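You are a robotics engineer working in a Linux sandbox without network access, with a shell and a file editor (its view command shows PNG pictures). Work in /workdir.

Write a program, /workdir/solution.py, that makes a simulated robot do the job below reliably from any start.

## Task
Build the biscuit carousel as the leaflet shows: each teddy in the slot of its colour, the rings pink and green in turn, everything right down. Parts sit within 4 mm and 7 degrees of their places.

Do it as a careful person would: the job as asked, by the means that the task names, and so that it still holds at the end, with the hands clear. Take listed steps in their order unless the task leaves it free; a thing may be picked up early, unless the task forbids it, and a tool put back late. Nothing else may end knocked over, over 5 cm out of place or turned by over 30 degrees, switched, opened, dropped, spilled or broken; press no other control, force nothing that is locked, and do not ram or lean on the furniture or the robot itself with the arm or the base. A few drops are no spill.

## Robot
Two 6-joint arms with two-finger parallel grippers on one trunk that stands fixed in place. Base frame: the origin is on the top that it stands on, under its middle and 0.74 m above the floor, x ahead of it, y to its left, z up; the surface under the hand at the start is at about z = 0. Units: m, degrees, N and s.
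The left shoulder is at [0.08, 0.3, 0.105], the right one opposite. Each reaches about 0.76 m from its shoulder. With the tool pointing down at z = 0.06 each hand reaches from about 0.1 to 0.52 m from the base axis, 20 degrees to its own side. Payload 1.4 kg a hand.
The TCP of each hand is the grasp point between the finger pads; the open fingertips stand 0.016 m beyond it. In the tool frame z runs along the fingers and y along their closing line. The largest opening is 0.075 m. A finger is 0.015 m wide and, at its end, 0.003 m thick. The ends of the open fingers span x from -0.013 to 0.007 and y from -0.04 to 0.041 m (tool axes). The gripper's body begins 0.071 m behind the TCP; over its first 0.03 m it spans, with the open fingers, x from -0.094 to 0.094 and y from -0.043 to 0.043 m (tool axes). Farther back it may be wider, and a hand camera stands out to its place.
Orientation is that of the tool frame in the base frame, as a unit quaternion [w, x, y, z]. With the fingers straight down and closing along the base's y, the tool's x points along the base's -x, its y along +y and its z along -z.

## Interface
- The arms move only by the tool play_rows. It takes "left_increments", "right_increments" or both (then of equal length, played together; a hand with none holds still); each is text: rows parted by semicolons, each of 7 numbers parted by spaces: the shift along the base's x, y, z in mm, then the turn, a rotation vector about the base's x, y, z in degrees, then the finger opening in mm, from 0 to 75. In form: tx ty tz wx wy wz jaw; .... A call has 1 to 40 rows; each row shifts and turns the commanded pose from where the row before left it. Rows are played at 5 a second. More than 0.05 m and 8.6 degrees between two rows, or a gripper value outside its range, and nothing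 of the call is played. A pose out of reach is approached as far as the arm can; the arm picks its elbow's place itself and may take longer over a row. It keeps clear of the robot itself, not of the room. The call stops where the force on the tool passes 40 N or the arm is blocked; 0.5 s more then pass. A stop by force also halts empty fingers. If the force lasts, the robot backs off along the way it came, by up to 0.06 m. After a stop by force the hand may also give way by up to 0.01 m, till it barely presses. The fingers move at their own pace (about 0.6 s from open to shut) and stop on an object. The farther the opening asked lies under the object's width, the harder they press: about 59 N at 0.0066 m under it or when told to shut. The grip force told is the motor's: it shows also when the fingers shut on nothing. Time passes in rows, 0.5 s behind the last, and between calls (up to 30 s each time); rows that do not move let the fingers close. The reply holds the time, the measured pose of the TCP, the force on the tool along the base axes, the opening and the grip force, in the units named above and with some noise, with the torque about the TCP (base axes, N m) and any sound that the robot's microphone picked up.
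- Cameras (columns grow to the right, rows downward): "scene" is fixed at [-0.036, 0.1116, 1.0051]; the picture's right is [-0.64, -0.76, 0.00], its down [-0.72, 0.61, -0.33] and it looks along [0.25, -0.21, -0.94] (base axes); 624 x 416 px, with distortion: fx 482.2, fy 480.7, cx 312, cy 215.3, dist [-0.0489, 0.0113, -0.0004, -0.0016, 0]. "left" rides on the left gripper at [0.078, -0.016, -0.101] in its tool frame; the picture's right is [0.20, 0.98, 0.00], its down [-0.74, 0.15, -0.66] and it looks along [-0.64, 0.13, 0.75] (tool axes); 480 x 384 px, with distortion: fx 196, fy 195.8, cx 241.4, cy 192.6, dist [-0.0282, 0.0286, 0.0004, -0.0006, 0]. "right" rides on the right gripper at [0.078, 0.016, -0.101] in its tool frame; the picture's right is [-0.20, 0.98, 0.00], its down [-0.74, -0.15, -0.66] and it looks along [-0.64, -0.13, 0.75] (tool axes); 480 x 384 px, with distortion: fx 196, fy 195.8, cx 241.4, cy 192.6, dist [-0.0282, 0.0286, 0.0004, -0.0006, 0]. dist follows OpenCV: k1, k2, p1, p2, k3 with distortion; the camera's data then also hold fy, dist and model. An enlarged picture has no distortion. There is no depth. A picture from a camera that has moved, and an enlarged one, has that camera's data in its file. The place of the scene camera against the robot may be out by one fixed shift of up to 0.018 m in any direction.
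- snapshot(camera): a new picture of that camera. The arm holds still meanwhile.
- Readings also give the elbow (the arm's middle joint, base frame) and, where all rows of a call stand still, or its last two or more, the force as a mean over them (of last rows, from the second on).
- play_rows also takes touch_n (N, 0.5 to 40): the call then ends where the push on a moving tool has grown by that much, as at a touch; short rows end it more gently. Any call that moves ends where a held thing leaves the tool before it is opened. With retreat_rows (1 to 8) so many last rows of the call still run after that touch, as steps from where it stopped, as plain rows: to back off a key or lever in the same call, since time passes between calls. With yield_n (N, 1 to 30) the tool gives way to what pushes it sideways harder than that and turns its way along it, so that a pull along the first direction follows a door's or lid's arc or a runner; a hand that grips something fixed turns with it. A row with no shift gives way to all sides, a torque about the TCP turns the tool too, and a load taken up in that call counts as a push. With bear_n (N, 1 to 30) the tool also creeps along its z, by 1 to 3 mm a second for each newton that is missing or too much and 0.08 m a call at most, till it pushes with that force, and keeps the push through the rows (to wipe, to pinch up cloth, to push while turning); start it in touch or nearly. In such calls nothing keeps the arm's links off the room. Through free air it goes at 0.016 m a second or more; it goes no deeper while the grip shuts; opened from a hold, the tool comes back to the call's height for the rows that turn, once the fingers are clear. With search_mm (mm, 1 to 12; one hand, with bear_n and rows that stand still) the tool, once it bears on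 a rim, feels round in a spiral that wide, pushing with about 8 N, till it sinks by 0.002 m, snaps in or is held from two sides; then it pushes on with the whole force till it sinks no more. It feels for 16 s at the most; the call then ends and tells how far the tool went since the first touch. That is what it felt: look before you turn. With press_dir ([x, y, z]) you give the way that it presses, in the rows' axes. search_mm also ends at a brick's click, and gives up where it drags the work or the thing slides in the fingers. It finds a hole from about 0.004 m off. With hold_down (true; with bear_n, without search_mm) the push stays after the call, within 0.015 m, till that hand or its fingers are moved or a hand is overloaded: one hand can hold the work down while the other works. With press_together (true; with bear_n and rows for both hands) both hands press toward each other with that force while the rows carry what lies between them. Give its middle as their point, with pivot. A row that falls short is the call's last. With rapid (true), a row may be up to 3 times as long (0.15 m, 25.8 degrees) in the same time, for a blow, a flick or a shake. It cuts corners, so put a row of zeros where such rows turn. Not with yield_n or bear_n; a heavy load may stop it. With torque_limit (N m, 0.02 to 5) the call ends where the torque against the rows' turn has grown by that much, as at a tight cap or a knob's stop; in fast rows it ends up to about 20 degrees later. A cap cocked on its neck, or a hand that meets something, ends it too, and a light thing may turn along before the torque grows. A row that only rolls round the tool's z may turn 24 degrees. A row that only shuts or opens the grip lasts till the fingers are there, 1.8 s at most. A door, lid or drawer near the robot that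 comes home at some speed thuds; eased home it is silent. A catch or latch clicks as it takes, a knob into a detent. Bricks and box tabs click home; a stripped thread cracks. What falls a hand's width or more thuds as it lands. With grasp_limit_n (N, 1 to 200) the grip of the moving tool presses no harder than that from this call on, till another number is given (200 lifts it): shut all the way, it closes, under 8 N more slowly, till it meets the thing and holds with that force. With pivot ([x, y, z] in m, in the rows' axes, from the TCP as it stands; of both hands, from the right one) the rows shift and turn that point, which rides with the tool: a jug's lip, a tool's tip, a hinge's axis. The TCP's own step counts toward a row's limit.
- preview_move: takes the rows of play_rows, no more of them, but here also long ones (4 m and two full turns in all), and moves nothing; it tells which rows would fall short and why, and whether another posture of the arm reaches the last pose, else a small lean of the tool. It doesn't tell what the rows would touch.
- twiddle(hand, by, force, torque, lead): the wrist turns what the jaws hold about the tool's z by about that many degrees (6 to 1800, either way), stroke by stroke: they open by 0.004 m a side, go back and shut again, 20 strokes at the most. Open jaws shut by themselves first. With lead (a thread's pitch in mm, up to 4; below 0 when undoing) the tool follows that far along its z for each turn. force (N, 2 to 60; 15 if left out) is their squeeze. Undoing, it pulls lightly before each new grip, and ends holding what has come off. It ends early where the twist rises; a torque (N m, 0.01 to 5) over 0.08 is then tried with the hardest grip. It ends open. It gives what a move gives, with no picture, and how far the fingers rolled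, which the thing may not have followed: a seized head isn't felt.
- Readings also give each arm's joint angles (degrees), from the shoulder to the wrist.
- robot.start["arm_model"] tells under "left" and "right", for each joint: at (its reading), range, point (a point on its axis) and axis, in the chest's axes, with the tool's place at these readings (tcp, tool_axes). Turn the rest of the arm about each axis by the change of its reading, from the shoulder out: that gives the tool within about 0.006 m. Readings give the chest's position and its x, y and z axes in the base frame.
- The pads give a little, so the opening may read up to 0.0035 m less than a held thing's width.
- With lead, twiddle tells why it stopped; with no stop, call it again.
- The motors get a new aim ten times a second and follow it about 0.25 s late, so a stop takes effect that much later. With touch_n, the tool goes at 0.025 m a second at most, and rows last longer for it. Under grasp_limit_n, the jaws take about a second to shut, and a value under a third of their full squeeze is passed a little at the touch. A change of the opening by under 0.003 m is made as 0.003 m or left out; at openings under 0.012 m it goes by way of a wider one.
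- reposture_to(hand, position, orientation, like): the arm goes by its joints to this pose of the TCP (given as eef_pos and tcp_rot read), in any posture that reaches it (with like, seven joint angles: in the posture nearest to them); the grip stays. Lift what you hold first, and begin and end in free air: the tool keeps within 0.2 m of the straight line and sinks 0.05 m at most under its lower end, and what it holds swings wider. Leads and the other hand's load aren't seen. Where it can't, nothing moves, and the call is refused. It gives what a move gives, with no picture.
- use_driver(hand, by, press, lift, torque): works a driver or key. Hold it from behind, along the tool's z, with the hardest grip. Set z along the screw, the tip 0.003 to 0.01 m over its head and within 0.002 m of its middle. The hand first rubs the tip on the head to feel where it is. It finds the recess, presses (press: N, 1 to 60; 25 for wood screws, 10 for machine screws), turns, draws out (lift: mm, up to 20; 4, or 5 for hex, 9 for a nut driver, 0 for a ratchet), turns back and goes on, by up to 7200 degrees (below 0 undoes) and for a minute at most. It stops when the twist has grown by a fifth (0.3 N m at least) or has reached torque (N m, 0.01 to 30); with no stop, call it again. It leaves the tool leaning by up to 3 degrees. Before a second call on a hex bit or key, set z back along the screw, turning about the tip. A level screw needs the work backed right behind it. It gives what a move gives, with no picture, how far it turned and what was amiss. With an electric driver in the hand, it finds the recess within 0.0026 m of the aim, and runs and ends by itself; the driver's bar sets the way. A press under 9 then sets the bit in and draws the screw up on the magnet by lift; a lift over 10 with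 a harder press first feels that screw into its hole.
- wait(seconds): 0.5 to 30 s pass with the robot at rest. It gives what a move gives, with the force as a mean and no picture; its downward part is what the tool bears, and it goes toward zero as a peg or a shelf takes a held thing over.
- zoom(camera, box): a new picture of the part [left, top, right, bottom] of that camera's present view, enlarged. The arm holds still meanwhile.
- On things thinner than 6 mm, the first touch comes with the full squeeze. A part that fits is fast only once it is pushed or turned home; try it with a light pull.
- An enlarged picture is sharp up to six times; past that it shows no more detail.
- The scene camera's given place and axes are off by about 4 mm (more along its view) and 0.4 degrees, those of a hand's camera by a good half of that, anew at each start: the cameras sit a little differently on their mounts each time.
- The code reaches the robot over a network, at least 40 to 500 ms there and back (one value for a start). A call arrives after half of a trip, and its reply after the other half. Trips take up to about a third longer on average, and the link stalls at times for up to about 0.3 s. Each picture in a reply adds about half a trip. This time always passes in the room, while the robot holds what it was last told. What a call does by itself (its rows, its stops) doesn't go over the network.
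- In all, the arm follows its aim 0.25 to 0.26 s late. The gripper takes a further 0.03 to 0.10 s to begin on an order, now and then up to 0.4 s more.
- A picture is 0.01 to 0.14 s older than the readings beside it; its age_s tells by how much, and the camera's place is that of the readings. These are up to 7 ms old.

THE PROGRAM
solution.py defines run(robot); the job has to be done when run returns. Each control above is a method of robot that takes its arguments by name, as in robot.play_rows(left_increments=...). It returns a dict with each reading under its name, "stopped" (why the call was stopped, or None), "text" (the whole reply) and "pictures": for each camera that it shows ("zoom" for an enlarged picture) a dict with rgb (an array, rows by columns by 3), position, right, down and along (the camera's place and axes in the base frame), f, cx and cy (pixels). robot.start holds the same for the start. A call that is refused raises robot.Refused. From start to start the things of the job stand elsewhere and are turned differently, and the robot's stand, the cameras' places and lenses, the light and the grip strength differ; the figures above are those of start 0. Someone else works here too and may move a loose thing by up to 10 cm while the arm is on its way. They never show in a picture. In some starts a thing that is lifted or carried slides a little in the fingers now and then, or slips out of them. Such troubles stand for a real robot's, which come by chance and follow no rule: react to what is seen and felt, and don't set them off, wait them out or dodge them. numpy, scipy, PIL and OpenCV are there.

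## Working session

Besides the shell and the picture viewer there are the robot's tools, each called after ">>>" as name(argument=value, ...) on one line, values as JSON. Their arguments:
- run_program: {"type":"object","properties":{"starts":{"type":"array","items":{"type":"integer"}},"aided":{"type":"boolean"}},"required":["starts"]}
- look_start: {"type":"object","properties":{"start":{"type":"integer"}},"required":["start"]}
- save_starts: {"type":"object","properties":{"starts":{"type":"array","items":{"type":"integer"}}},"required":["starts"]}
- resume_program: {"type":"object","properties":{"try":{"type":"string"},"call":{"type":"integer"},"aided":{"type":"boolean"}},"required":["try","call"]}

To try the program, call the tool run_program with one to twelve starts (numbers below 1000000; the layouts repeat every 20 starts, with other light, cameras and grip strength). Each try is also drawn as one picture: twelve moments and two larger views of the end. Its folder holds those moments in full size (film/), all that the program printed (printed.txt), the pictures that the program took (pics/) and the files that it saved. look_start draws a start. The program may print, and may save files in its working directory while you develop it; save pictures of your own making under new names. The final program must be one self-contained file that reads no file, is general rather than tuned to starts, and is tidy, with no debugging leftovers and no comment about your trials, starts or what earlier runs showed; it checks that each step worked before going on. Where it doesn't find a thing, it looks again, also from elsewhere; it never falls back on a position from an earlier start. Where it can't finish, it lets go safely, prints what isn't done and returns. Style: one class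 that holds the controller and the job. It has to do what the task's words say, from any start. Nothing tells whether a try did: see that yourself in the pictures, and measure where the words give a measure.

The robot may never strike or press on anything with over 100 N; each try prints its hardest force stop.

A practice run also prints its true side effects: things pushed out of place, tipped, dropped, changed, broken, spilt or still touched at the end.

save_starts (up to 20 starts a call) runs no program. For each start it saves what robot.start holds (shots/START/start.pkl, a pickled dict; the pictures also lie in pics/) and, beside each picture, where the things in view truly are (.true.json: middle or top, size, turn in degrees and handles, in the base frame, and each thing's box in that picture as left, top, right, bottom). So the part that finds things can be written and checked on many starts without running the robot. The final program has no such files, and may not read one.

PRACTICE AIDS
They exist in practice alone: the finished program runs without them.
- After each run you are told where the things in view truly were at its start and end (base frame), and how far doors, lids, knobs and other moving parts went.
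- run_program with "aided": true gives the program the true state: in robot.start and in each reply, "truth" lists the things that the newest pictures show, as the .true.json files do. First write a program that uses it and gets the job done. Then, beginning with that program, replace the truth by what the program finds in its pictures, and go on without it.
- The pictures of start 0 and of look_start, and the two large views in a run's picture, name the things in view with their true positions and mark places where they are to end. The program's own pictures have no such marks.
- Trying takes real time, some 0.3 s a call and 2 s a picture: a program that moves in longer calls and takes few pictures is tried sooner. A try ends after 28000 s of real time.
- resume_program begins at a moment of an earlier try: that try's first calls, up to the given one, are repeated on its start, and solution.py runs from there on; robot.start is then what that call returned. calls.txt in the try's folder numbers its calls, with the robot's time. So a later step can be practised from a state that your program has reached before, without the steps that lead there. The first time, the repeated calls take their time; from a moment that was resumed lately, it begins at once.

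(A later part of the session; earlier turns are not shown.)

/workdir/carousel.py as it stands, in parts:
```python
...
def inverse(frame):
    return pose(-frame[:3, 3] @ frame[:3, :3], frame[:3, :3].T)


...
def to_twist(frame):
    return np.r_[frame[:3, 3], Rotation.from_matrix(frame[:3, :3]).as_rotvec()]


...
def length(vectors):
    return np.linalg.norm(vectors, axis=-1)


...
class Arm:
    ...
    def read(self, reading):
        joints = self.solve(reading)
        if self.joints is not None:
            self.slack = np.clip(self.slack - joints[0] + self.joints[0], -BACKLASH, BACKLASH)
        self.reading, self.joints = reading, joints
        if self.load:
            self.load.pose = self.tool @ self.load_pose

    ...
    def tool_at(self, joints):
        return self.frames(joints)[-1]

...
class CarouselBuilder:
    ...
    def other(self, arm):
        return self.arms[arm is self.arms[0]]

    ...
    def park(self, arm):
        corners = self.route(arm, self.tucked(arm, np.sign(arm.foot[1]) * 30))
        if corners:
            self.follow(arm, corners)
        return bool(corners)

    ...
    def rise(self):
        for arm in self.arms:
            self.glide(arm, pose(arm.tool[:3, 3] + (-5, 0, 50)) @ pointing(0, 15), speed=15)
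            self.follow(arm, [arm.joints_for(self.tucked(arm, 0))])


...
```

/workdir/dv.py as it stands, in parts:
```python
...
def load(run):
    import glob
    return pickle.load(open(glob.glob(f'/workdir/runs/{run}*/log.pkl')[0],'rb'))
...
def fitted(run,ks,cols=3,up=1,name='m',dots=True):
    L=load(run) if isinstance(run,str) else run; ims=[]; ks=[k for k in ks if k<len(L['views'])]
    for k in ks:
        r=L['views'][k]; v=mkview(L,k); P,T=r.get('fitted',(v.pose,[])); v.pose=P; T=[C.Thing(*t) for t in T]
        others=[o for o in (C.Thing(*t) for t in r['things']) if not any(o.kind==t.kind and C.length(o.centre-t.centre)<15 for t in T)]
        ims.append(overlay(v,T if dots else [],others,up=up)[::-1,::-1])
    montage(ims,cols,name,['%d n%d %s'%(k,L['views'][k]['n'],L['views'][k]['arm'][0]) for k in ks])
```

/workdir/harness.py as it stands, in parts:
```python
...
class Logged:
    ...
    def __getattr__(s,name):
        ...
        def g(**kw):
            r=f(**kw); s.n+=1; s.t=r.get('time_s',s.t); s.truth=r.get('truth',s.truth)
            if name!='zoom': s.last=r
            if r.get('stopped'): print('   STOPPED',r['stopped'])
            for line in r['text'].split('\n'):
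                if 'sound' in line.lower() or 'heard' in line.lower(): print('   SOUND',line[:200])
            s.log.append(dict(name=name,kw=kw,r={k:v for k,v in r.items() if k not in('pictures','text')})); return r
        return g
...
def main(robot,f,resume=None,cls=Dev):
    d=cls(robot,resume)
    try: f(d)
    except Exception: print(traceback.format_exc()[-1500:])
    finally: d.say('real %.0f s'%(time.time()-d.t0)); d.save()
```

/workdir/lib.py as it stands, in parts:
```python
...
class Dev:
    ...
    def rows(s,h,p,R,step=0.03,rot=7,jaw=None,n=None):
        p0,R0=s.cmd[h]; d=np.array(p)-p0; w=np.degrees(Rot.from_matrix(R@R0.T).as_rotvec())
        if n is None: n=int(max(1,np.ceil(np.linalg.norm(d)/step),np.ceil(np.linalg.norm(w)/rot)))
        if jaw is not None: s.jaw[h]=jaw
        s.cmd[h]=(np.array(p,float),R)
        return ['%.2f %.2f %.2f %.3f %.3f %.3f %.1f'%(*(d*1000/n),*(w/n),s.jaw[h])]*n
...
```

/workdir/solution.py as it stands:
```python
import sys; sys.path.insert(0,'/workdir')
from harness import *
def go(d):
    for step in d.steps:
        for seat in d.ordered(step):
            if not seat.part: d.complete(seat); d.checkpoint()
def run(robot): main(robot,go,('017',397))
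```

View /workdir/v/m.png

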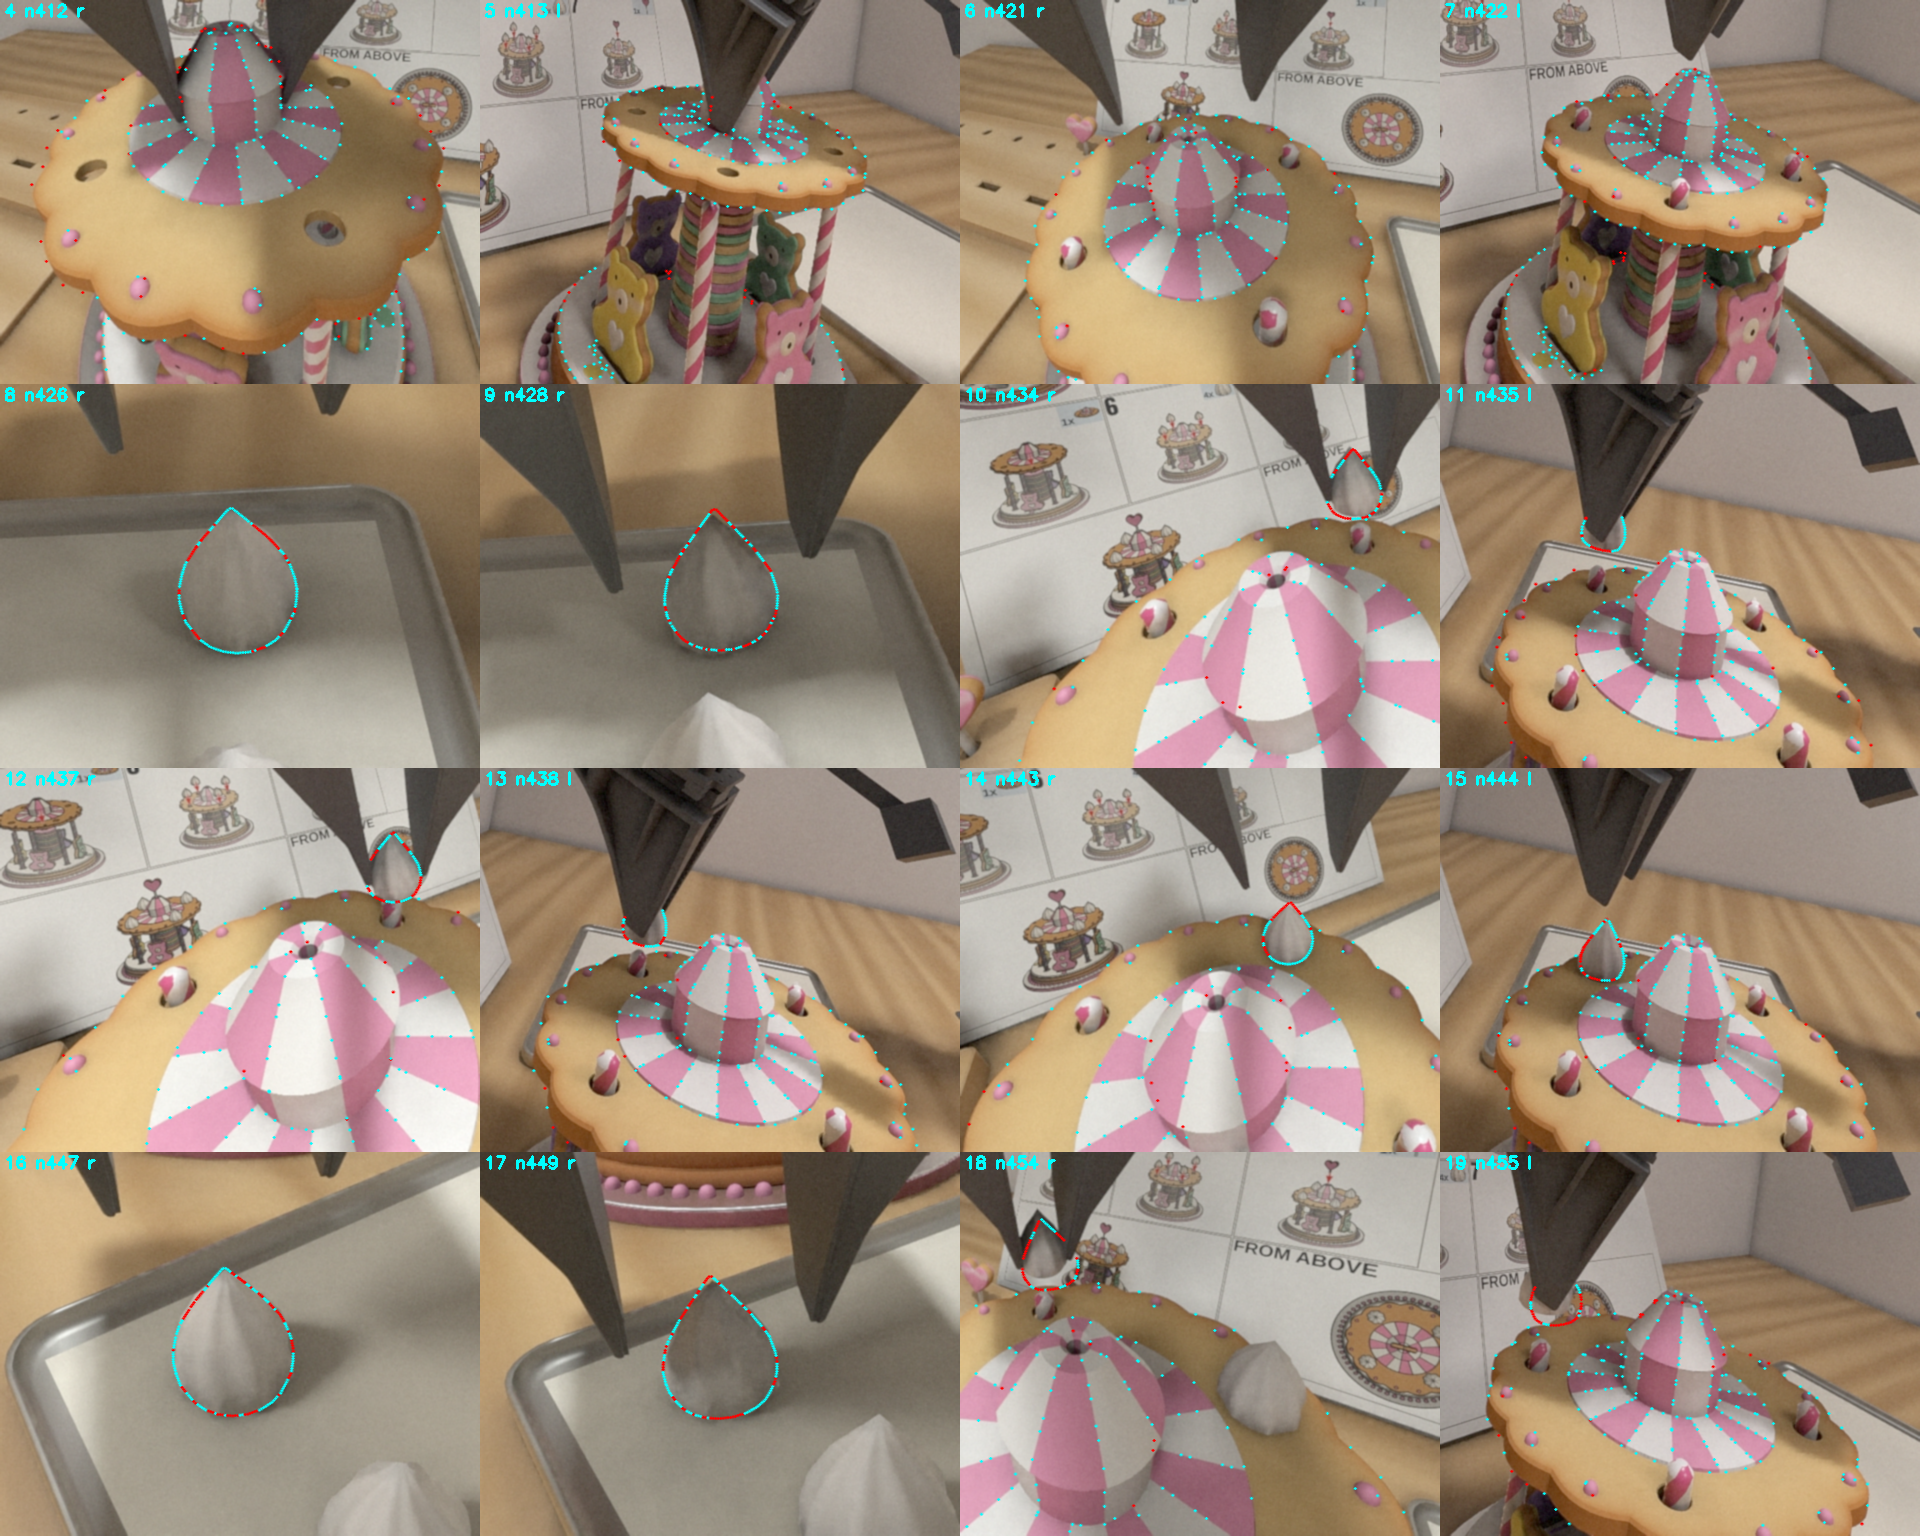

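```bash
cd /workdir && python3 -c "
import dv
dv.fitted('018',list(range(26,38)),4)
L=dv.load('018')
import numpy as np
for m in L['moves']:
    if 484<=m['n']<=499: print(m['n'],m['arm'],len(m['path']),np.degrees(m['q0']).round(1),np.degrees(m['path'][-1]).round(1),np.degrees(m['q']).round(1))
for i,l in enumerate(L['log']):
    if 484<=i+398<=499 and l['name']!='zoom': print(i+398,{k:v for k,v in l['r'].items() if k in('right_eef_pos','right_force','left_eef_pos','right_gripper_width','right_grasp_force')})
"
```

```text
484 right 1 [ 41.7 -21.7 130.8  23.9   7.5   8.9] [ 41.7 -21.7 130.8  23.9   7.5   8.9] [ 41.6 -21.7 130.9  23.8   7.4   8.8]
485 right 6 [ 41.6 -21.7 130.9  23.8   7.4   8.8] [ 41.2 -22.1 122.4  32.7   7.6   9.3] [ 40.9 -22.4 122.3  32.8   7.5   9.2]
488 left 16 [-41.7 -25.1 109.2  38.8   3.9   2.3] [-14.7   6.2  76.3  76.5  54.3  65.9] [-14.8   5.7  76.8  76.4  53.5  65.5]
489 right 15 [ 40.9 -22.4 122.2  32.8   7.6   9.1] [ -6.7 -24.6 138.   43.8  -4.2  -3.5] [ -6.5 -24.2 137.8  43.7  -4.3  -3.4]
491 right 5 [ -6.5 -24.3 137.9  43.6  -4.4  -3.5] [ -6.5 -24.9 144.8  36.5  -4.   -3.2] [ -7.  -24.9 144.6  36.5  -4.2  -3.2]
493 right 4 [ -6.9 -25.  144.6  36.5  -4.2  -3.1] [ -5.9 -25.9 148.5  32.3  -3.7  -3.1] [ -6.3 -25.9 148.3  32.5  -3.9  -3.3]
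494 right 1 [ -6.3 -25.9 148.3  32.5  -3.9  -3.3] [ -6.3 -25.9 148.3  32.5  -3.9  -3.3] [ -6.1 -25.9 148.4  32.2  -3.5  -3.2]
495 right 7 [ -6.1 -25.9 148.4  32.2  -3.5  -3.2] [ -6.1 -28.7 139.3  44.1  -3.5  -3.2] [ -5.9 -26.3 147.   34.2  -3.3  -3.1]
496 right 24 [ -5.9 -26.3 147.   34.2  -3.3  -3.1] [50.3 17.7 76.5 70.8 16.4 49.4] [49.9 15.3 85.7 65.  16.2 48.6]
499 right 10 [50.1 15.4 85.7 65.  16.3 48.7] [45.7 25.6 66.7 79.9  8.8 46.5] [45.9 22.7 75.9 74.1  7.7 45.6]
484 {'left_eef_pos': [0.2953, 0.0772, 0.2615], 'right_eef_pos': [0.3087, -0.0991, 0.131], 'right_force': [-0.4, 0.0, 0.4], 'right_gripper_width': 0.0374, 'right_grasp_force': 0.1}
485 {'left_eef_pos': [0.2953, 0.0772, 0.2615], 'right_eef_pos': [0.3098, -0.1029, 0.1714], 'right_force': [-0.1, 0.0, -1.8], 'right_gripper_width': 0.0374, 'right_grasp_force': 0.0}
488 {'left_eef_pos': [0.3589, 0.1073, 0.2612], 'right_eef_pos': [0.3102, -0.1028, 0.1721], 'right_force': [0.0, -0.5, -0.4], 'right_gripper_width': 0.0374, 'right_grasp_force': 0.1}
489 {'left_eef_pos': [0.3591, 0.1074, 0.2615], 'right_eef_pos': [0.2721, -0.3142, 0.0643], 'right_force': [1.8, 1.0, 0.5], 'right_gripper_width': 0.0374, 'right_grasp_force': 0.2}
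491 {'left_eef_pos': [0.3592, 0.1075, 0.2616], 'right_eef_pos': [0.2679, -0.3158, 0.0381], 'right_force': [0.7, 0.9, 1.0], 'right_gripper_width': 0.0374, 'right_grasp_force': 0.0}
493 {'left_eef_pos': [0.3593, 0.1075, 0.2617], 'right_eef_pos': [0.2656, -0.3138, 0.0259], 'right_force': [1.7, -0.8, 0.2], 'right_gripper_width': 0.0374, 'right_grasp_force': 0.0}
494 {'left_eef_pos': [0.3594, 0.1076, 0.2617], 'right_eef_pos': [0.2658, -0.3141, 0.0254], 'right_force': [-1.1, 0.7, -1.2], 'right_gripper_width': 0.0205, 'right_grasp_force': 12.4}
495 {'left_eef_pos': [0.3595, 0.1076, 0.2618], 'right_eef_pos': [0.2662, -0.3141, 0.0321], 'right_force': [0.5, -0.6, -0.8], 'right_gripper_width': 0.0202, 'right_grasp_force': 10.4}
496 {'left_eef_pos': [0.3597, 0.1077, 0.262], 'right_eef_pos': [0.311, -0.0246, 0.1289], 'right_force': [-2.4, -2.5, 6.1], 'right_gripper_width': 0.0202, 'right_grasp_force': 9.2}
499 {'left_eef_pos': [0.3598, 0.1077, 0.2622], 'right_eef_pos': [0.3132, -0.0254, 0.1263], 'right_force': [-4.3, -3.3, 5.5], 'right_gripper_width': 0.0187, 'right_grasp_force': 11.1}
```

View /workdir/v/m.png

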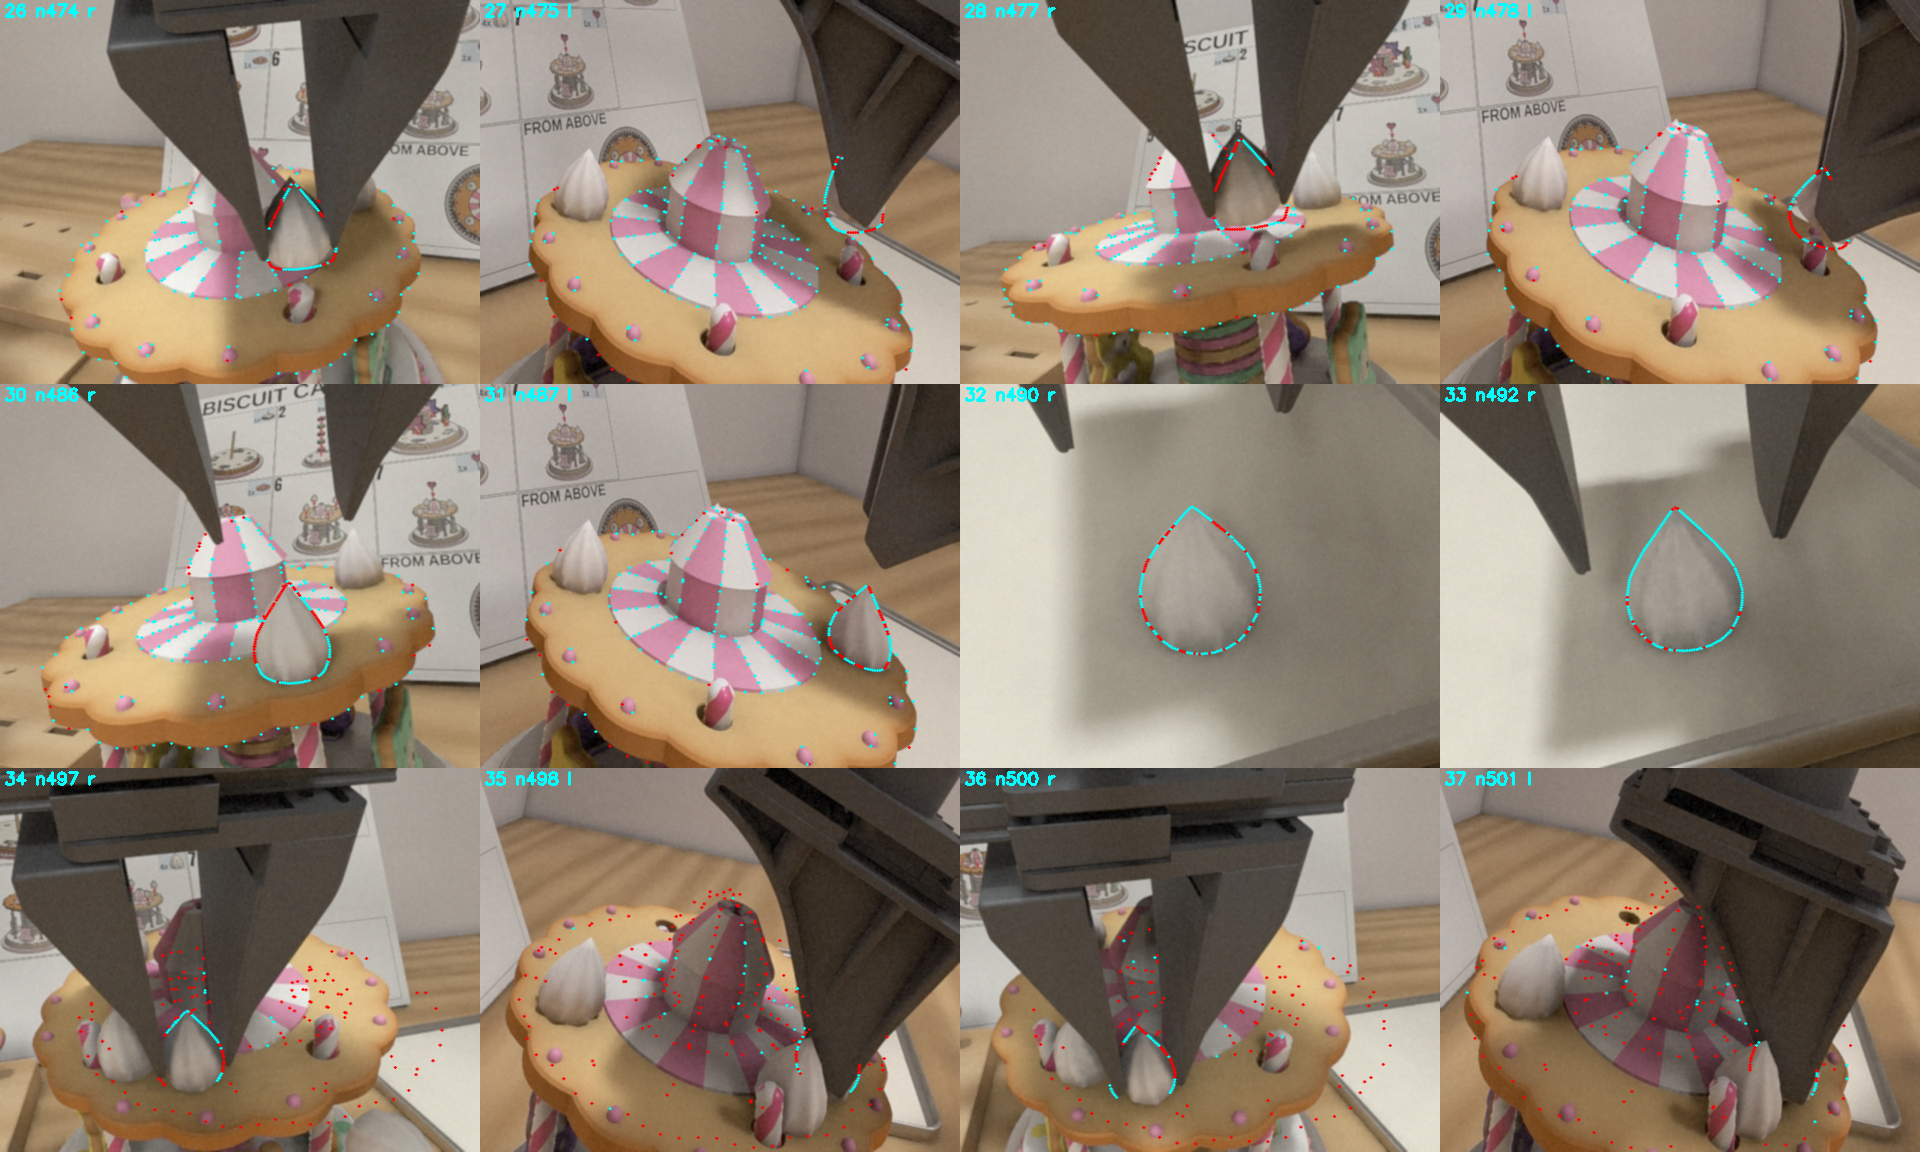

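View /workdir/runs/018_start4/film.png

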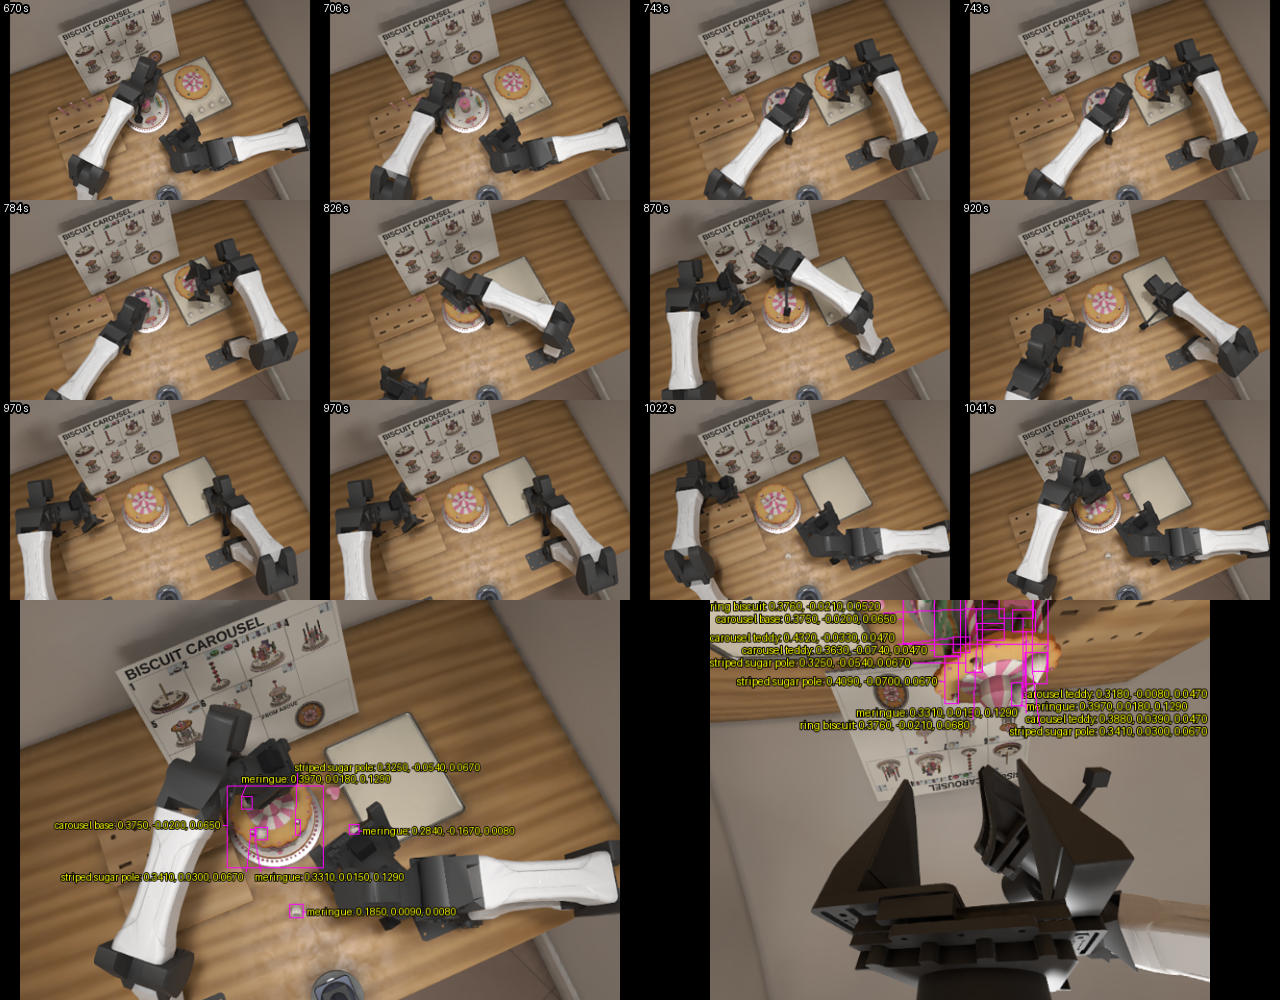

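```bash
cd /workdir && sed -n 490,500p runs/018_start4/calls.txt; python3 -c "
import dv
L=dv.load('018')
for i,l in enumerate(L['log']):
    if 494<=i+398<=496: print(i+398,l['kw'],{k:v for k,v in l['r'].items() if k!='truth' and not k.startswith('left')})
"; python3 - <<'EOF'
import sys; sys.path.insert(0,'/workdir')
import dv, numpy as np, glob
for run in ['011','012','013','014','015','016','017','018']:
    try: L=dv.load(run)
    except Exception as e: continue
    for m in L['moves']:
        d=np.degrees(m['q']-m['path'][-1])
        if abs(d).max()>1.6: print(run,m['n'],m['arm'],len(m['path']),d.round(1))
EOF
```

```text
490 963.2 s zoom
491 965.3 s play_rows
492 965.6 s zoom
493 967.5 s play_rows
494 969.5 s play_rows
495 970.9 s play_rows
496 976.7 s play_rows
497 977.0 s zoom
498 977.4 s zoom
499 980.6 s play_rows
500 980.9 s zoom
494 {'right_increments': '0.000 -0.000 0.000 -0.000 -0.000 0.000 0.000', 'grasp_limit_n': 15} {'stopped': None, 'time_s': 969.5, 'right_eef_pos': [0.2658, -0.3141, 0.0254], 'right_tcp_rot': [0.22, 0.018, 0.975, 0.012], 'right_force': [-1.1, 0.7, -1.2], 'right_mean force': [1.04, -0.38, 0.72], 'right_moment': [-0.05, 0.01, 0.0], 'right_gripper_width': 0.0205, 'right_grasp_force': 12.4, 'right_joint angles': [-6.0, -26.0, 0.0, 148.5, 32.2, 86.6, -3.1], 'right_elbow': [-0.0349, -0.2899, 0.3419], "right joints allow a turn about the tool's z of": [130.0, -130.0], 'chest position': [0.0001, 0.0001, 0.1052], 'chest axes': [[1.0, 0.0, 0.0], [0.0, 1.0, 0.0], [0.0, 0.0, 1.0]]}
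495 {'right_increments': '3.597 -0.361 8.141 -0.045 -0.453 0.000 0.000;-0.061 0.006 6.298 -0.001 -0.008 -0.000 0.000;-0.098 0.010 9.090 -0.001 -0.010 0.000 0.000;-0.122 0.012 10.075 -0.001 -0.009 -0.000 0.000;-0.119 0.012 9.065 -0.001 -0.006 0.000 0.000;-0.087 0.009 6.267 -0.000 -0.003 -0.000 0.000;-0.032 0.003 2.235 -0.000 -0.001 -0.000 0.000'} {'stopped': None, 'time_s': 970.9, 'right_eef_pos': [0.2662, -0.3141, 0.0321], 'right_tcp_rot': [0.219, 0.018, 0.975, 0.011], 'right_force': [0.5, -0.6, -0.8], 'right_moment': [-0.01, -0.03, -0.01], 'right_gripper_width': 0.0202, 'right_grasp_force': 10.4, 'right_joint angles': [-6.0, -26.3, 0.0, 147.0, 34.2, 86.6, -3.0], 'right_elbow': [-0.0368, -0.2899, 0.3419], 'right hand out of reach, approached as far as the arm can': "row 3 (row 3: the arm would meet the robot's body; short by 0.01 m and 0.0 degrees)", "right joints allow a turn about the tool's z of": [130.0, -120.0], 'chest position': [0.0001, 0.0001, 0.1052], 'chest axes': [[1.0, 0.0, 0.0], [0.0, 1.0, 0.0], [0.0, 0.0, 1.0]]}
496 {'right_increments': '2.356 -0.236 -30.280 -0.021 -0.205 0.000 0.000;0.515 -1.783 13.717 -0.001 -0.009 -0.469 0.000;-0.477 -0.142 17.139 -0.001 -0.011 -0.053 0.000;-1.407 -0.001 13.947 -0.001 -0.009 -0.042 0.000;-0.775 0.085 5.333 -0.000 -0.004 -0.000 0.000;1.180 3.051 -2.969 0.103 1.589 0.190 0.000;4.161 5.898 5.142 0.155 0.395 0.017 0.000;6.504 10.079 8.109 0.201 0.610 0.025 0.000;8.170 14.518 10.431 0.178 0.752 0.030 0.000;8.864 19.099 11.939 0.091 0.797 0.035 0.000;8.365 23.512 12.557 -0.036 0.734 0.042 0.000;6.621 27.278 12.314 -0.166 0.572 0.056 0.000;3.837 29.845 11.339 -0.261 0.338 0.078 0.000;0.495 30.738 9.840 -0.299 0.079 0.105 0.000;-2.740 29.703 8.057 -0.278 -0.153 0.131 0.000;-5.186 26.778 6.217 -0.213 -0.316 0.149 0.000;-6.332 22.259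 4.492 -0.134 -0.385 0.150 0.000;-5.966 16.582 2.975 -0.066 -0.358 0.130 0.000;-4.221 10.188 1.676 -0.023 -0.250 0.088 0.000;-1.520 3.432 0.539 -0.004 -0.089 0.031 0.000;9.782 6.615 -4.534 0.785 -0.880 0.185 0.000;4.946 8.672 -21.151 -0.578 1.553 0.223 0.000;9.418 9.856 -14.397 0.006 -0.047 -0.008 0.000;3.744 4.103 -6.001 0.057 -0.000 0.010 0.000'} {'stopped': None, 'time_s': 976.7, 'right_eef_pos': [0.311, -0.0246, 0.1289], 'right_tcp_rot': [0.185, 0.006, 0.983, 0.0], 'right_force': [-2.4, -2.5, 6.1], 'right_moment': [-0.08, 0.02, -0.08], 'right_gripper_width': 0.0202, 'right_grasp_force': 9.2, 'right_joint angles': [50.0, 15.3, 0.0, 85.7, 64.9, 106.3, 48.6], 'right_elbow': [0.1181, -0.231, 0.36], "right joints allow a turn about the tool's z of": [70.0, -30.0], 'chest position': [0.0001, 0.0001, 0.1052], 'chest axes': [[1.0, 0.0, 0.0001], [0.0, 1.0, 0.0], [-0.0001, 0.0, 1.0]]}
014 222 right 1 [ 1.9 -0.4  0.2  0.   2.   1.1]
015 367 left 4 [-0.  -0.6  1.6 -0.8 -0.1  0.1]
018 408 right 18 [-0.2  1.  -1.7  1.5 -0.3 -0. ]
018 495 right 7 [ 0.1  2.4  7.7 -9.9  0.2  0.1]
018 496 right 24 [-0.4 -2.4  9.2 -5.9 -0.2 -0.8]
018 499 right 10 [ 0.2 -2.9  9.2 -5.8 -1.2 -1. ]
018 502 right 8 [ -0.3  -2.5   7.  -11.    0.1  -0.1]
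018 503 right 9 [  0.1  -2.4   7.1 -11.    0.7   0.1]
018 504 right 9 [ -0.   -2.4   7.3 -11.2   0.3  -0.2]
018 505 right 9 [ -0.1  -2.3   7.  -11.    0.   -0.5]
018 506 right 7 [-0.  -2.9  5.3 -9.7  0.3  0. ]
018 508 right 7 [-0.1 -0.9 10.1 -9.6 -0.4  0. ]
018 511 right 12 [-0.7 -3.4 10.9 -8.2 -0.8 -0.5]
018 524 right 4 [-0.3 -3.1 10.9 -7.5 -0.2 -0.4]
```

```bash
cd /workdir
python3 - <<'EOF'
import sys; sys.path.insert(0,'/workdir')
import dv, numpy as np, glob, pickle, collections
K=collections.Counter()
for f in sorted(glob.glob('runs/*/log.pkl')):
    L=pickle.load(open(f,'rb'))
    log=L['log'] if isinstance(L,dict) else L
    for i,l in enumerate(log):
        r=l.get('r',{}) if isinstance(l,dict) else {}
        for k,v in r.items():
            K[k]+=1
            if 'reach' in k or 'short' in k: print(f,i,k,v)
print(K)
EOF
grep -n "preview" -r runs/*/solution.py lib.py | head; grep -h -i "preview\|reach" runs/00*/printed.txt | head -20 | cut -c1-400
```

```text
runs/005_start5/log.pkl 33 right hand out of reach, approached as far as the arm can row 1 (row 1: the arm would meet the robot's body; short by 0.005 m and 3.0 degrees)
runs/005_start5/log.pkl 37 right hand out of reach, approached as far as the arm can row 7 (row 7: joint 4 at its end (1 is at the shoulder); short by 0.014 m and 3.0 degrees)
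runs/007_start4/log.pkl 93 right hand out of reach, approached as far as the arm can row 2 (row 2: the arm would meet the robot's body; short by 0.009 m and 4.0 degrees)
runs/007_start4/log.pkl 97 right hand out of reach, approached as far as the arm can row 6 (row 6: joint 4 at its end (1 is at the shoulder); short by 0.008 m and 6.0 degrees)
runs/007_start4/log.pkl 99 right hand out of reach, approached as far as the arm can row 2 (row 2: joint 4 at its end (1 is at the shoulder); short by 0.01 m and 2.0 degrees)
runs/018_start4/log.pkl 97 right hand out of reach, approached as far as the arm can row 3 (row 3: the arm would meet the robot's body; short by 0.01 m and 0.0 degrees)
Counter({'stopped': 1534, 'truth': 1144, 'time_s': 1026, 'left_eef_pos': 1026, 'left_tcp_rot': 1026, 'left_force': 1026, 'left_moment': 1026, 'left_gripper_width': 1026, 'left_grasp_force': 1026, 'left_joint angles': 1026, 'left_elbow': 1026, 'right_eef_pos': 1026, 'right_tcp_rot': 1026, 'right_force': 1026, 'right_moment': 1026, 'right_gripper_width': 1026, 'right_grasp_force': 1026, 'right_joint angles': 1026, 'right_elbow': 1026, 'chest position': 1026, 'chest axes': 1026, "left joints allow a turn about the tool's z of": 690, 'text': 497, 'pictures': 497, "right joints allow a turn about the tool's z of": 329, '1.69 times; it has an f, cx and cy of its own': 137, 'left_mean force': 105, 'right_mean force': 105, '1.66 times; it has an f, cx and cy of its own': 91, '1.98 times; it has an f, cx and cy of its own': 27, '3.25 times; it has an f, cx and cy of its own': 16, 'taken': 12, '1.65 times; it has an f, cx and cy of its own': 12, '3.31 times; it has an f, cx and cy of its own': 12, '3.52 times; it has an f, cx and cy of its own': 9, '1.67 times; it has an f, cx and cy of its own': 7, '1.72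 times; it has an f, cx and cy of its own': 7, 'right hand out of reach, approached as far as the arm can': 6, '2.47 times; it has an f, cx and cy of its own': 6, '1.00 times; it has an f, cx and cy of its own': 6, '3.20 times; it has an f, cx and cy of its own': 6, '3.46 times; it has an f, cx and cy of its own': 6, '3.28 times; it has an f, cx and cy of its own': 6, '2.98 times; it has an f, cx and cy of its own': 5, '1.70 times; it has an f, cx and cy of its own': 5, '3.96 times; it has an f, cx and cy of its own': 4, '2.97 times; it has an f, cx and cy of its own': 4, '1.68 times; it has an f, cx and cy of its own': 4, '3.48 times; it has an f, cx and cy of its own': 4, '3.84 times; it has an f, cx and cy of its own': 4, '3.97 times; it has an f, cx and cy of its own': 3, '2.23 times; it has an f, cx and cy of its own': 3, '2.81 times; it has an f, cx and cy of its own': 3, '2.89 times; it has an f, cx and cy of its own': 3, '3.45 times; it has an f, cx and cy of its own': 3, '3.43 times; it has an f, cx and cy of its own': 3, '3.17 times; it has an f, cx and cy of its own': 3, '2.28 times; it has an f, cx and cy of its own': 3, '3.69 times; it has an f, cx and cy of its own': 3, '2.87 times; it has an f, cx and cy of its own': 3, '2.92 times; it has an f, cx and cy of its own': 2, '4.87 times; it has an f, cx and cy of its own': 2, '2.46 times; it has an f, cx and cy of its own': 2, '5.94 times; it has an f, cx and cy of its own': 2, '2.69 times; it has an f, cx and cy of its own': 2, '2.79 times; it has an f, cx and cy of its own': 2, '3.56 times; it has an f, cx and cy of its own': 2, '3.55 times; it has an f, cx and cy of its own': 2, '2.76 times; it has an f, cx and cy of its own': 2, '2.91 times; it has an f, cx and cy of its own': 2, '3.00 times; it has an f,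 cx and cy of its own': 2, '3.02 times; it has an f, cx and cy of its own': 2, '3.22 times; it has an f, cx and cy of its own': 2, '3.53 times; it has an f, cx and cy of its own': 2, '2.57 times; it has an f, cx and cy of its own': 2, '2.30 times; it has an f, cx and cy of its own': 2, '2.29 times; it has an f, cx and cy of its own': 2, '2.74 times; it has an f, cx and cy of its own': 2, '2.72 times; it has an f, cx and cy of its own': 2, '1.78 times; it has an f, cx and cy of its own': 2, '2.55 times; it has an f, cx and cy of its own': 2, 'heard': 2, '5.93 times; it has an f, cx and cy of its own': 1, '1.99 times; it has an f, cx and cy of its own': 1, '5.98 times; it has an f, cx and cy of its own': 1, '5.95 times; it has an f, cx and cy of its own': 1, '4.92 times; it has an f, cx and cy of its own': 1, '5.92 times; it has an f, cx and cy of its own': 1, '4.95 times; it has an f, cx and cy of its own': 1, '2.15 times; it has an f, cx and cy of its own': 1, '2.80 times; it has an f, cx and cy of its own': 1, '3.62 times; it has an f, cx and cy of its own': 1, '2.94 times; it has an f, cx and cy of its own': 1, '3.12 times; it has an f, cx and cy of its own': 1, '3.14 times; it has an f, cx and cy of its own': 1, '2.93 times; it has an f, cx and cy of its own': 1, '2.44 times; it has an f, cx and cy of its own': 1, '3.44 times; it has an f, cx and cy of its own': 1, '2.22 times; it has an f, cx and cy of its own': 1, '2.24 times; it has an f, cx and cy of its own': 1, '2.71 times; it has an f, cx and cy of its own': 1, '1.73 times; it has an f, cx and cy of its own': 1, '3.27 times; it has an f, cx and cy of its own': 1, '3.26 times; it has an f, cx and cy of its own': 1, '3.24 times; it has an f, cx and cy of its own': 1, '3.34 times; it has an f, cx and cy of its own':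 1, '3.29 times; it has an f, cx and cy of its own': 1, '3.33 times; it has an f, cx and cy of its own': 1, '2.78 times; it has an f, cx and cy of its own': 1, '1.82 times; it has an f, cx and cy of its own': 1, '3.19 times; it has an f, cx and cy of its own': 1, '1.76 times; it has an f, cx and cy of its own': 1, '1.89 times; it has an f, cx and cy of its own': 1, '3.16 times; it has an f, cx and cy of its own': 1, '3.40 times; it has an f, cx and cy of its own': 1, '3.64 times; it has an f, cx and cy of its own': 1, '2.54 times; it has an f, cx and cy of its own': 1, '3.50 times; it has an f, cx and cy of its own': 1, '2.86 times; it has an f, cx and cy of its own': 1, '3.51 times; it has an f, cx and cy of its own': 1, '2.17 times; it has an f, cx and cy of its own': 1, '2.82 times; it has an f, cx and cy of its own': 1, '2.05 times; it has an f, cx and cy of its own': 1, '3.18 times; it has an f, cx and cy of its own': 1, '1.97 times; it has an f, cx and cy of its own': 1, '1.93 times; it has an f, cx and cy of its own': 1, '2.50 times; it has an f, cx and cy of its own': 1, '2.56 times; it has an f, cx and cy of its own': 1})
```

```bash
cd /workdir && python3 - <<'EOF'
p='harness.py'; s=open(p).read()
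s=s.replace("""            s.log.append(dict(name=name,kw=kw,r={k:v for k,v in r.items() if k not in('pictures','text')})); return r""",
"""            for k in r:
                if 'reach' in k and name=='play_rows': print('   SHORT',k,r[k])
            s.log.append(dict(name=name,kw=kw,r={k:v for k,v in r.items() if k!='pictures'})); return r""")
open(p,'w').write(s)
EOF
cat > solution.py <<'EOF'
import sys; sys.path.insert(0,'/workdir')
from harness import *
def rows_for(arm,path,jaw):
    cur=arm.command; rows=[]
    for q in path:
        c=arm.tool_at(q); st=np.r_[c[:3,3]-cur[:3,3],np.degrees(to_twist(c@inverse(cur))[3:])]; cur=c
        rows.append(' '.join('%.3f'%v for v in (*st,jaw)))
    return ';'.join(rows)
def go(d):
    d.rise(); rng=np.random.default_rng(1); out=[]
    arm=d.arms[1]; d.park(d.arms[0]) if False else None
    for k in range(500):
        arm=d.arms[k%2]; sg=-1 if arm.name=='left' else 1
        while True:
            q=np.radians([sg*rng.uniform(-30,100),rng.uniform(-60,50),rng.uniform(90,158),rng.uniform(-20,84),rng.uniform(-75,75),rng.uniform(-110,110)])
            T=arm.tool_at(q)
            if 0<T[2,3]<330 and T[2,2]<-0.3 and length((T[:3,3]-arm.foot)[:2])<290: break
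        path=[arm.joints+(q-arm.joints)*(i+1)/40 for i in range(40)]; jaw=(75,20)[k//2%2]
        try: r=d.robot.preview_move(**{arm.name+'_increments':rows_for(arm,path,jaw)})
        except Exception as e: print('refused',e); continue
        out.append((arm.name,path,jaw,r['text'],d.other(arm).joints))
        if k<12: print(np.degrees(q).round(),r['text'][:600])
    pickle.dump(out,open('prev.pkl','wb'))
def run(robot): main(robot,go)
EOF
```

```text
(no output)
```

>>> run_program(starts=[4], aided=true)

```text
start 4: the program ran to its end; ended at 154 s after 504 calls; force stops 0; side effects: none; picture: runs/019_start4/film.png
truly, at the start (base frame, m): carousel base middle [0.364, -0.054, 0.065], turned -89.0 degrees; carousel teddy middle [0.401, 0.175, 0.042], turned -90.0 degrees; striped sugar pole middle [0.466, 0.301, 0.067], turned -90.0 degrees; meringue middle [0.267, -0.217, 0.017], turned -87.0 degrees; carousel teddy middle [0.401, 0.295, 0.042], turned -90.0 degrees; striped sugar pole middle [0.466, 0.253, 0.067], turned -90.0 degrees; meringue middle [0.27, -0.267, 0.017], turned -87.0 degrees; carousel teddy middle [0.401, 0.115, 0.042], turned -90.0 degrees; striped sugar pole middle [0.466, 0.205, 0.067], turned -90.0 degrees; meringue middle [0.272, -0.317, 0.017], turned -87.0 degrees; carousel teddy middle [0.401, 0.235, 0.042], turned -90.0 degrees; striped sugar pole middle [0.466, 0.157, 0.067], turned -90.0 degrees; meringue middle [0.275, -0.367, 0.017], turned -87.0 degrees; ring biscuit middle [0.315, 0.315, 0.016], turned 150.0 degrees; ring biscuit middle [0.331, 0.205, 0.016], turned -90.0 degrees; ring biscuit middle [0.331, 0.123, 0.016], turned -90.0 degrees
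truly, at the end (base frame, m): carousel base middle [0.364, -0.054, 0.065], turned -89.0 degrees; carousel teddy middle [0.401, 0.175, 0.042], turned -90.0 degrees; striped sugar pole middle [0.466, 0.301, 0.067], turned -90.0 degrees; meringue middle [0.267, -0.217, 0.017], turned -87.0 degrees; carousel teddy middle [0.401, 0.295, 0.042], turned -90.0 degrees; striped sugar pole middle [0.466, 0.253, 0.067], turned -90.0 degrees; meringue middle [0.27, -0.267, 0.017], turned -87.0 degrees; carousel teddy middle [0.401, 0.115, 0.042], turned -90.0 degrees; striped sugar pole middle [0.466, 0.205, 0.067], turned -90.0 degrees; meringue middle [0.272, -0.317, 0.017], turned -87.0 degrees; carousel teddy middle [0.401, 0.235, 0.042], turned -90.0 degrees; striped sugar pole middle [0.466, 0.157, 0.067], turned -90.0 degrees; meringue middle [0.275, -0.367, 0.017], turned -87.0 degrees; ring biscuit middle [0.315, 0.315, 0.016], turned 150.0 degrees; ring biscuit middle [0.331, 0.205, 0.016], turned -90.0 degrees; ring biscuit middle [0.331, 0.123, 0.016], turned -90.0 degrees
[-37. -47. 132.  61.  17.  92.] every row is in reach
[ 47. -31. 147.  33.   2.  56.] every row is in reach
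[ 11.  30. 136.  62. -46.  67.] every row is in reach
[ -5. -51. 148.  70.  56.  -6.] right hand would fall short: row 32, 33, 34, 35, 36, 37, 38, 39, 40 (row 32: the arm would meet the robot's body; short by 0.005 m and 1.0 degrees; no clear posture reaches the last pose from here; it does with the tool turned by [12.0, 5.0, -7.0] degrees about the base axes)
[ -6. -59. 134.  55.  50. -48.] every row is in reach
[ -2.  10. 145.  80. -52.  -4.] right hand would fall short: row 40 (row 40: the arm would meet the robot's body; short by 0.004 m and 2.0 degrees; no clear posture reaches the last pose from here; it does with the tool turned by [-9.0, 0.0, 12.0] degrees about the base axes)
[ 16.  10. 116.  55.  23. -15.] every row is in reach
[ 95. -16. 110.  68. -56.  51.] right hand would fall short: row 39, 40 (row 39: the arm would meet the robot's body; short by 0.01 m and 2.0 degrees; no clear posture reaches the last pose from here; it does with the tool turned by [5.0, 12.0, -6.0] degrees about the base axes)
[-100.  -31.  148.   43.   46.   29.] left hand would fall short: row 34, 35, 36, 37, 38, 39, 40 (row 34: the arm would meet the robot's body; short by 0.005 m and 1.0 degrees; no clear posture reaches the last pose from here; it does with the tool turned by [7.0, 10.0, -9.0] degrees about the base axes)
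[-26. -39. 136.  39. -51.  99.] every row is in reach
[  -7.  -49.  140.   48.   16. -103.] every row is in reach
[  -2.  -14.  122.   72.  -28. -105.] every row is in reach
[504 t9] real 149 s
```

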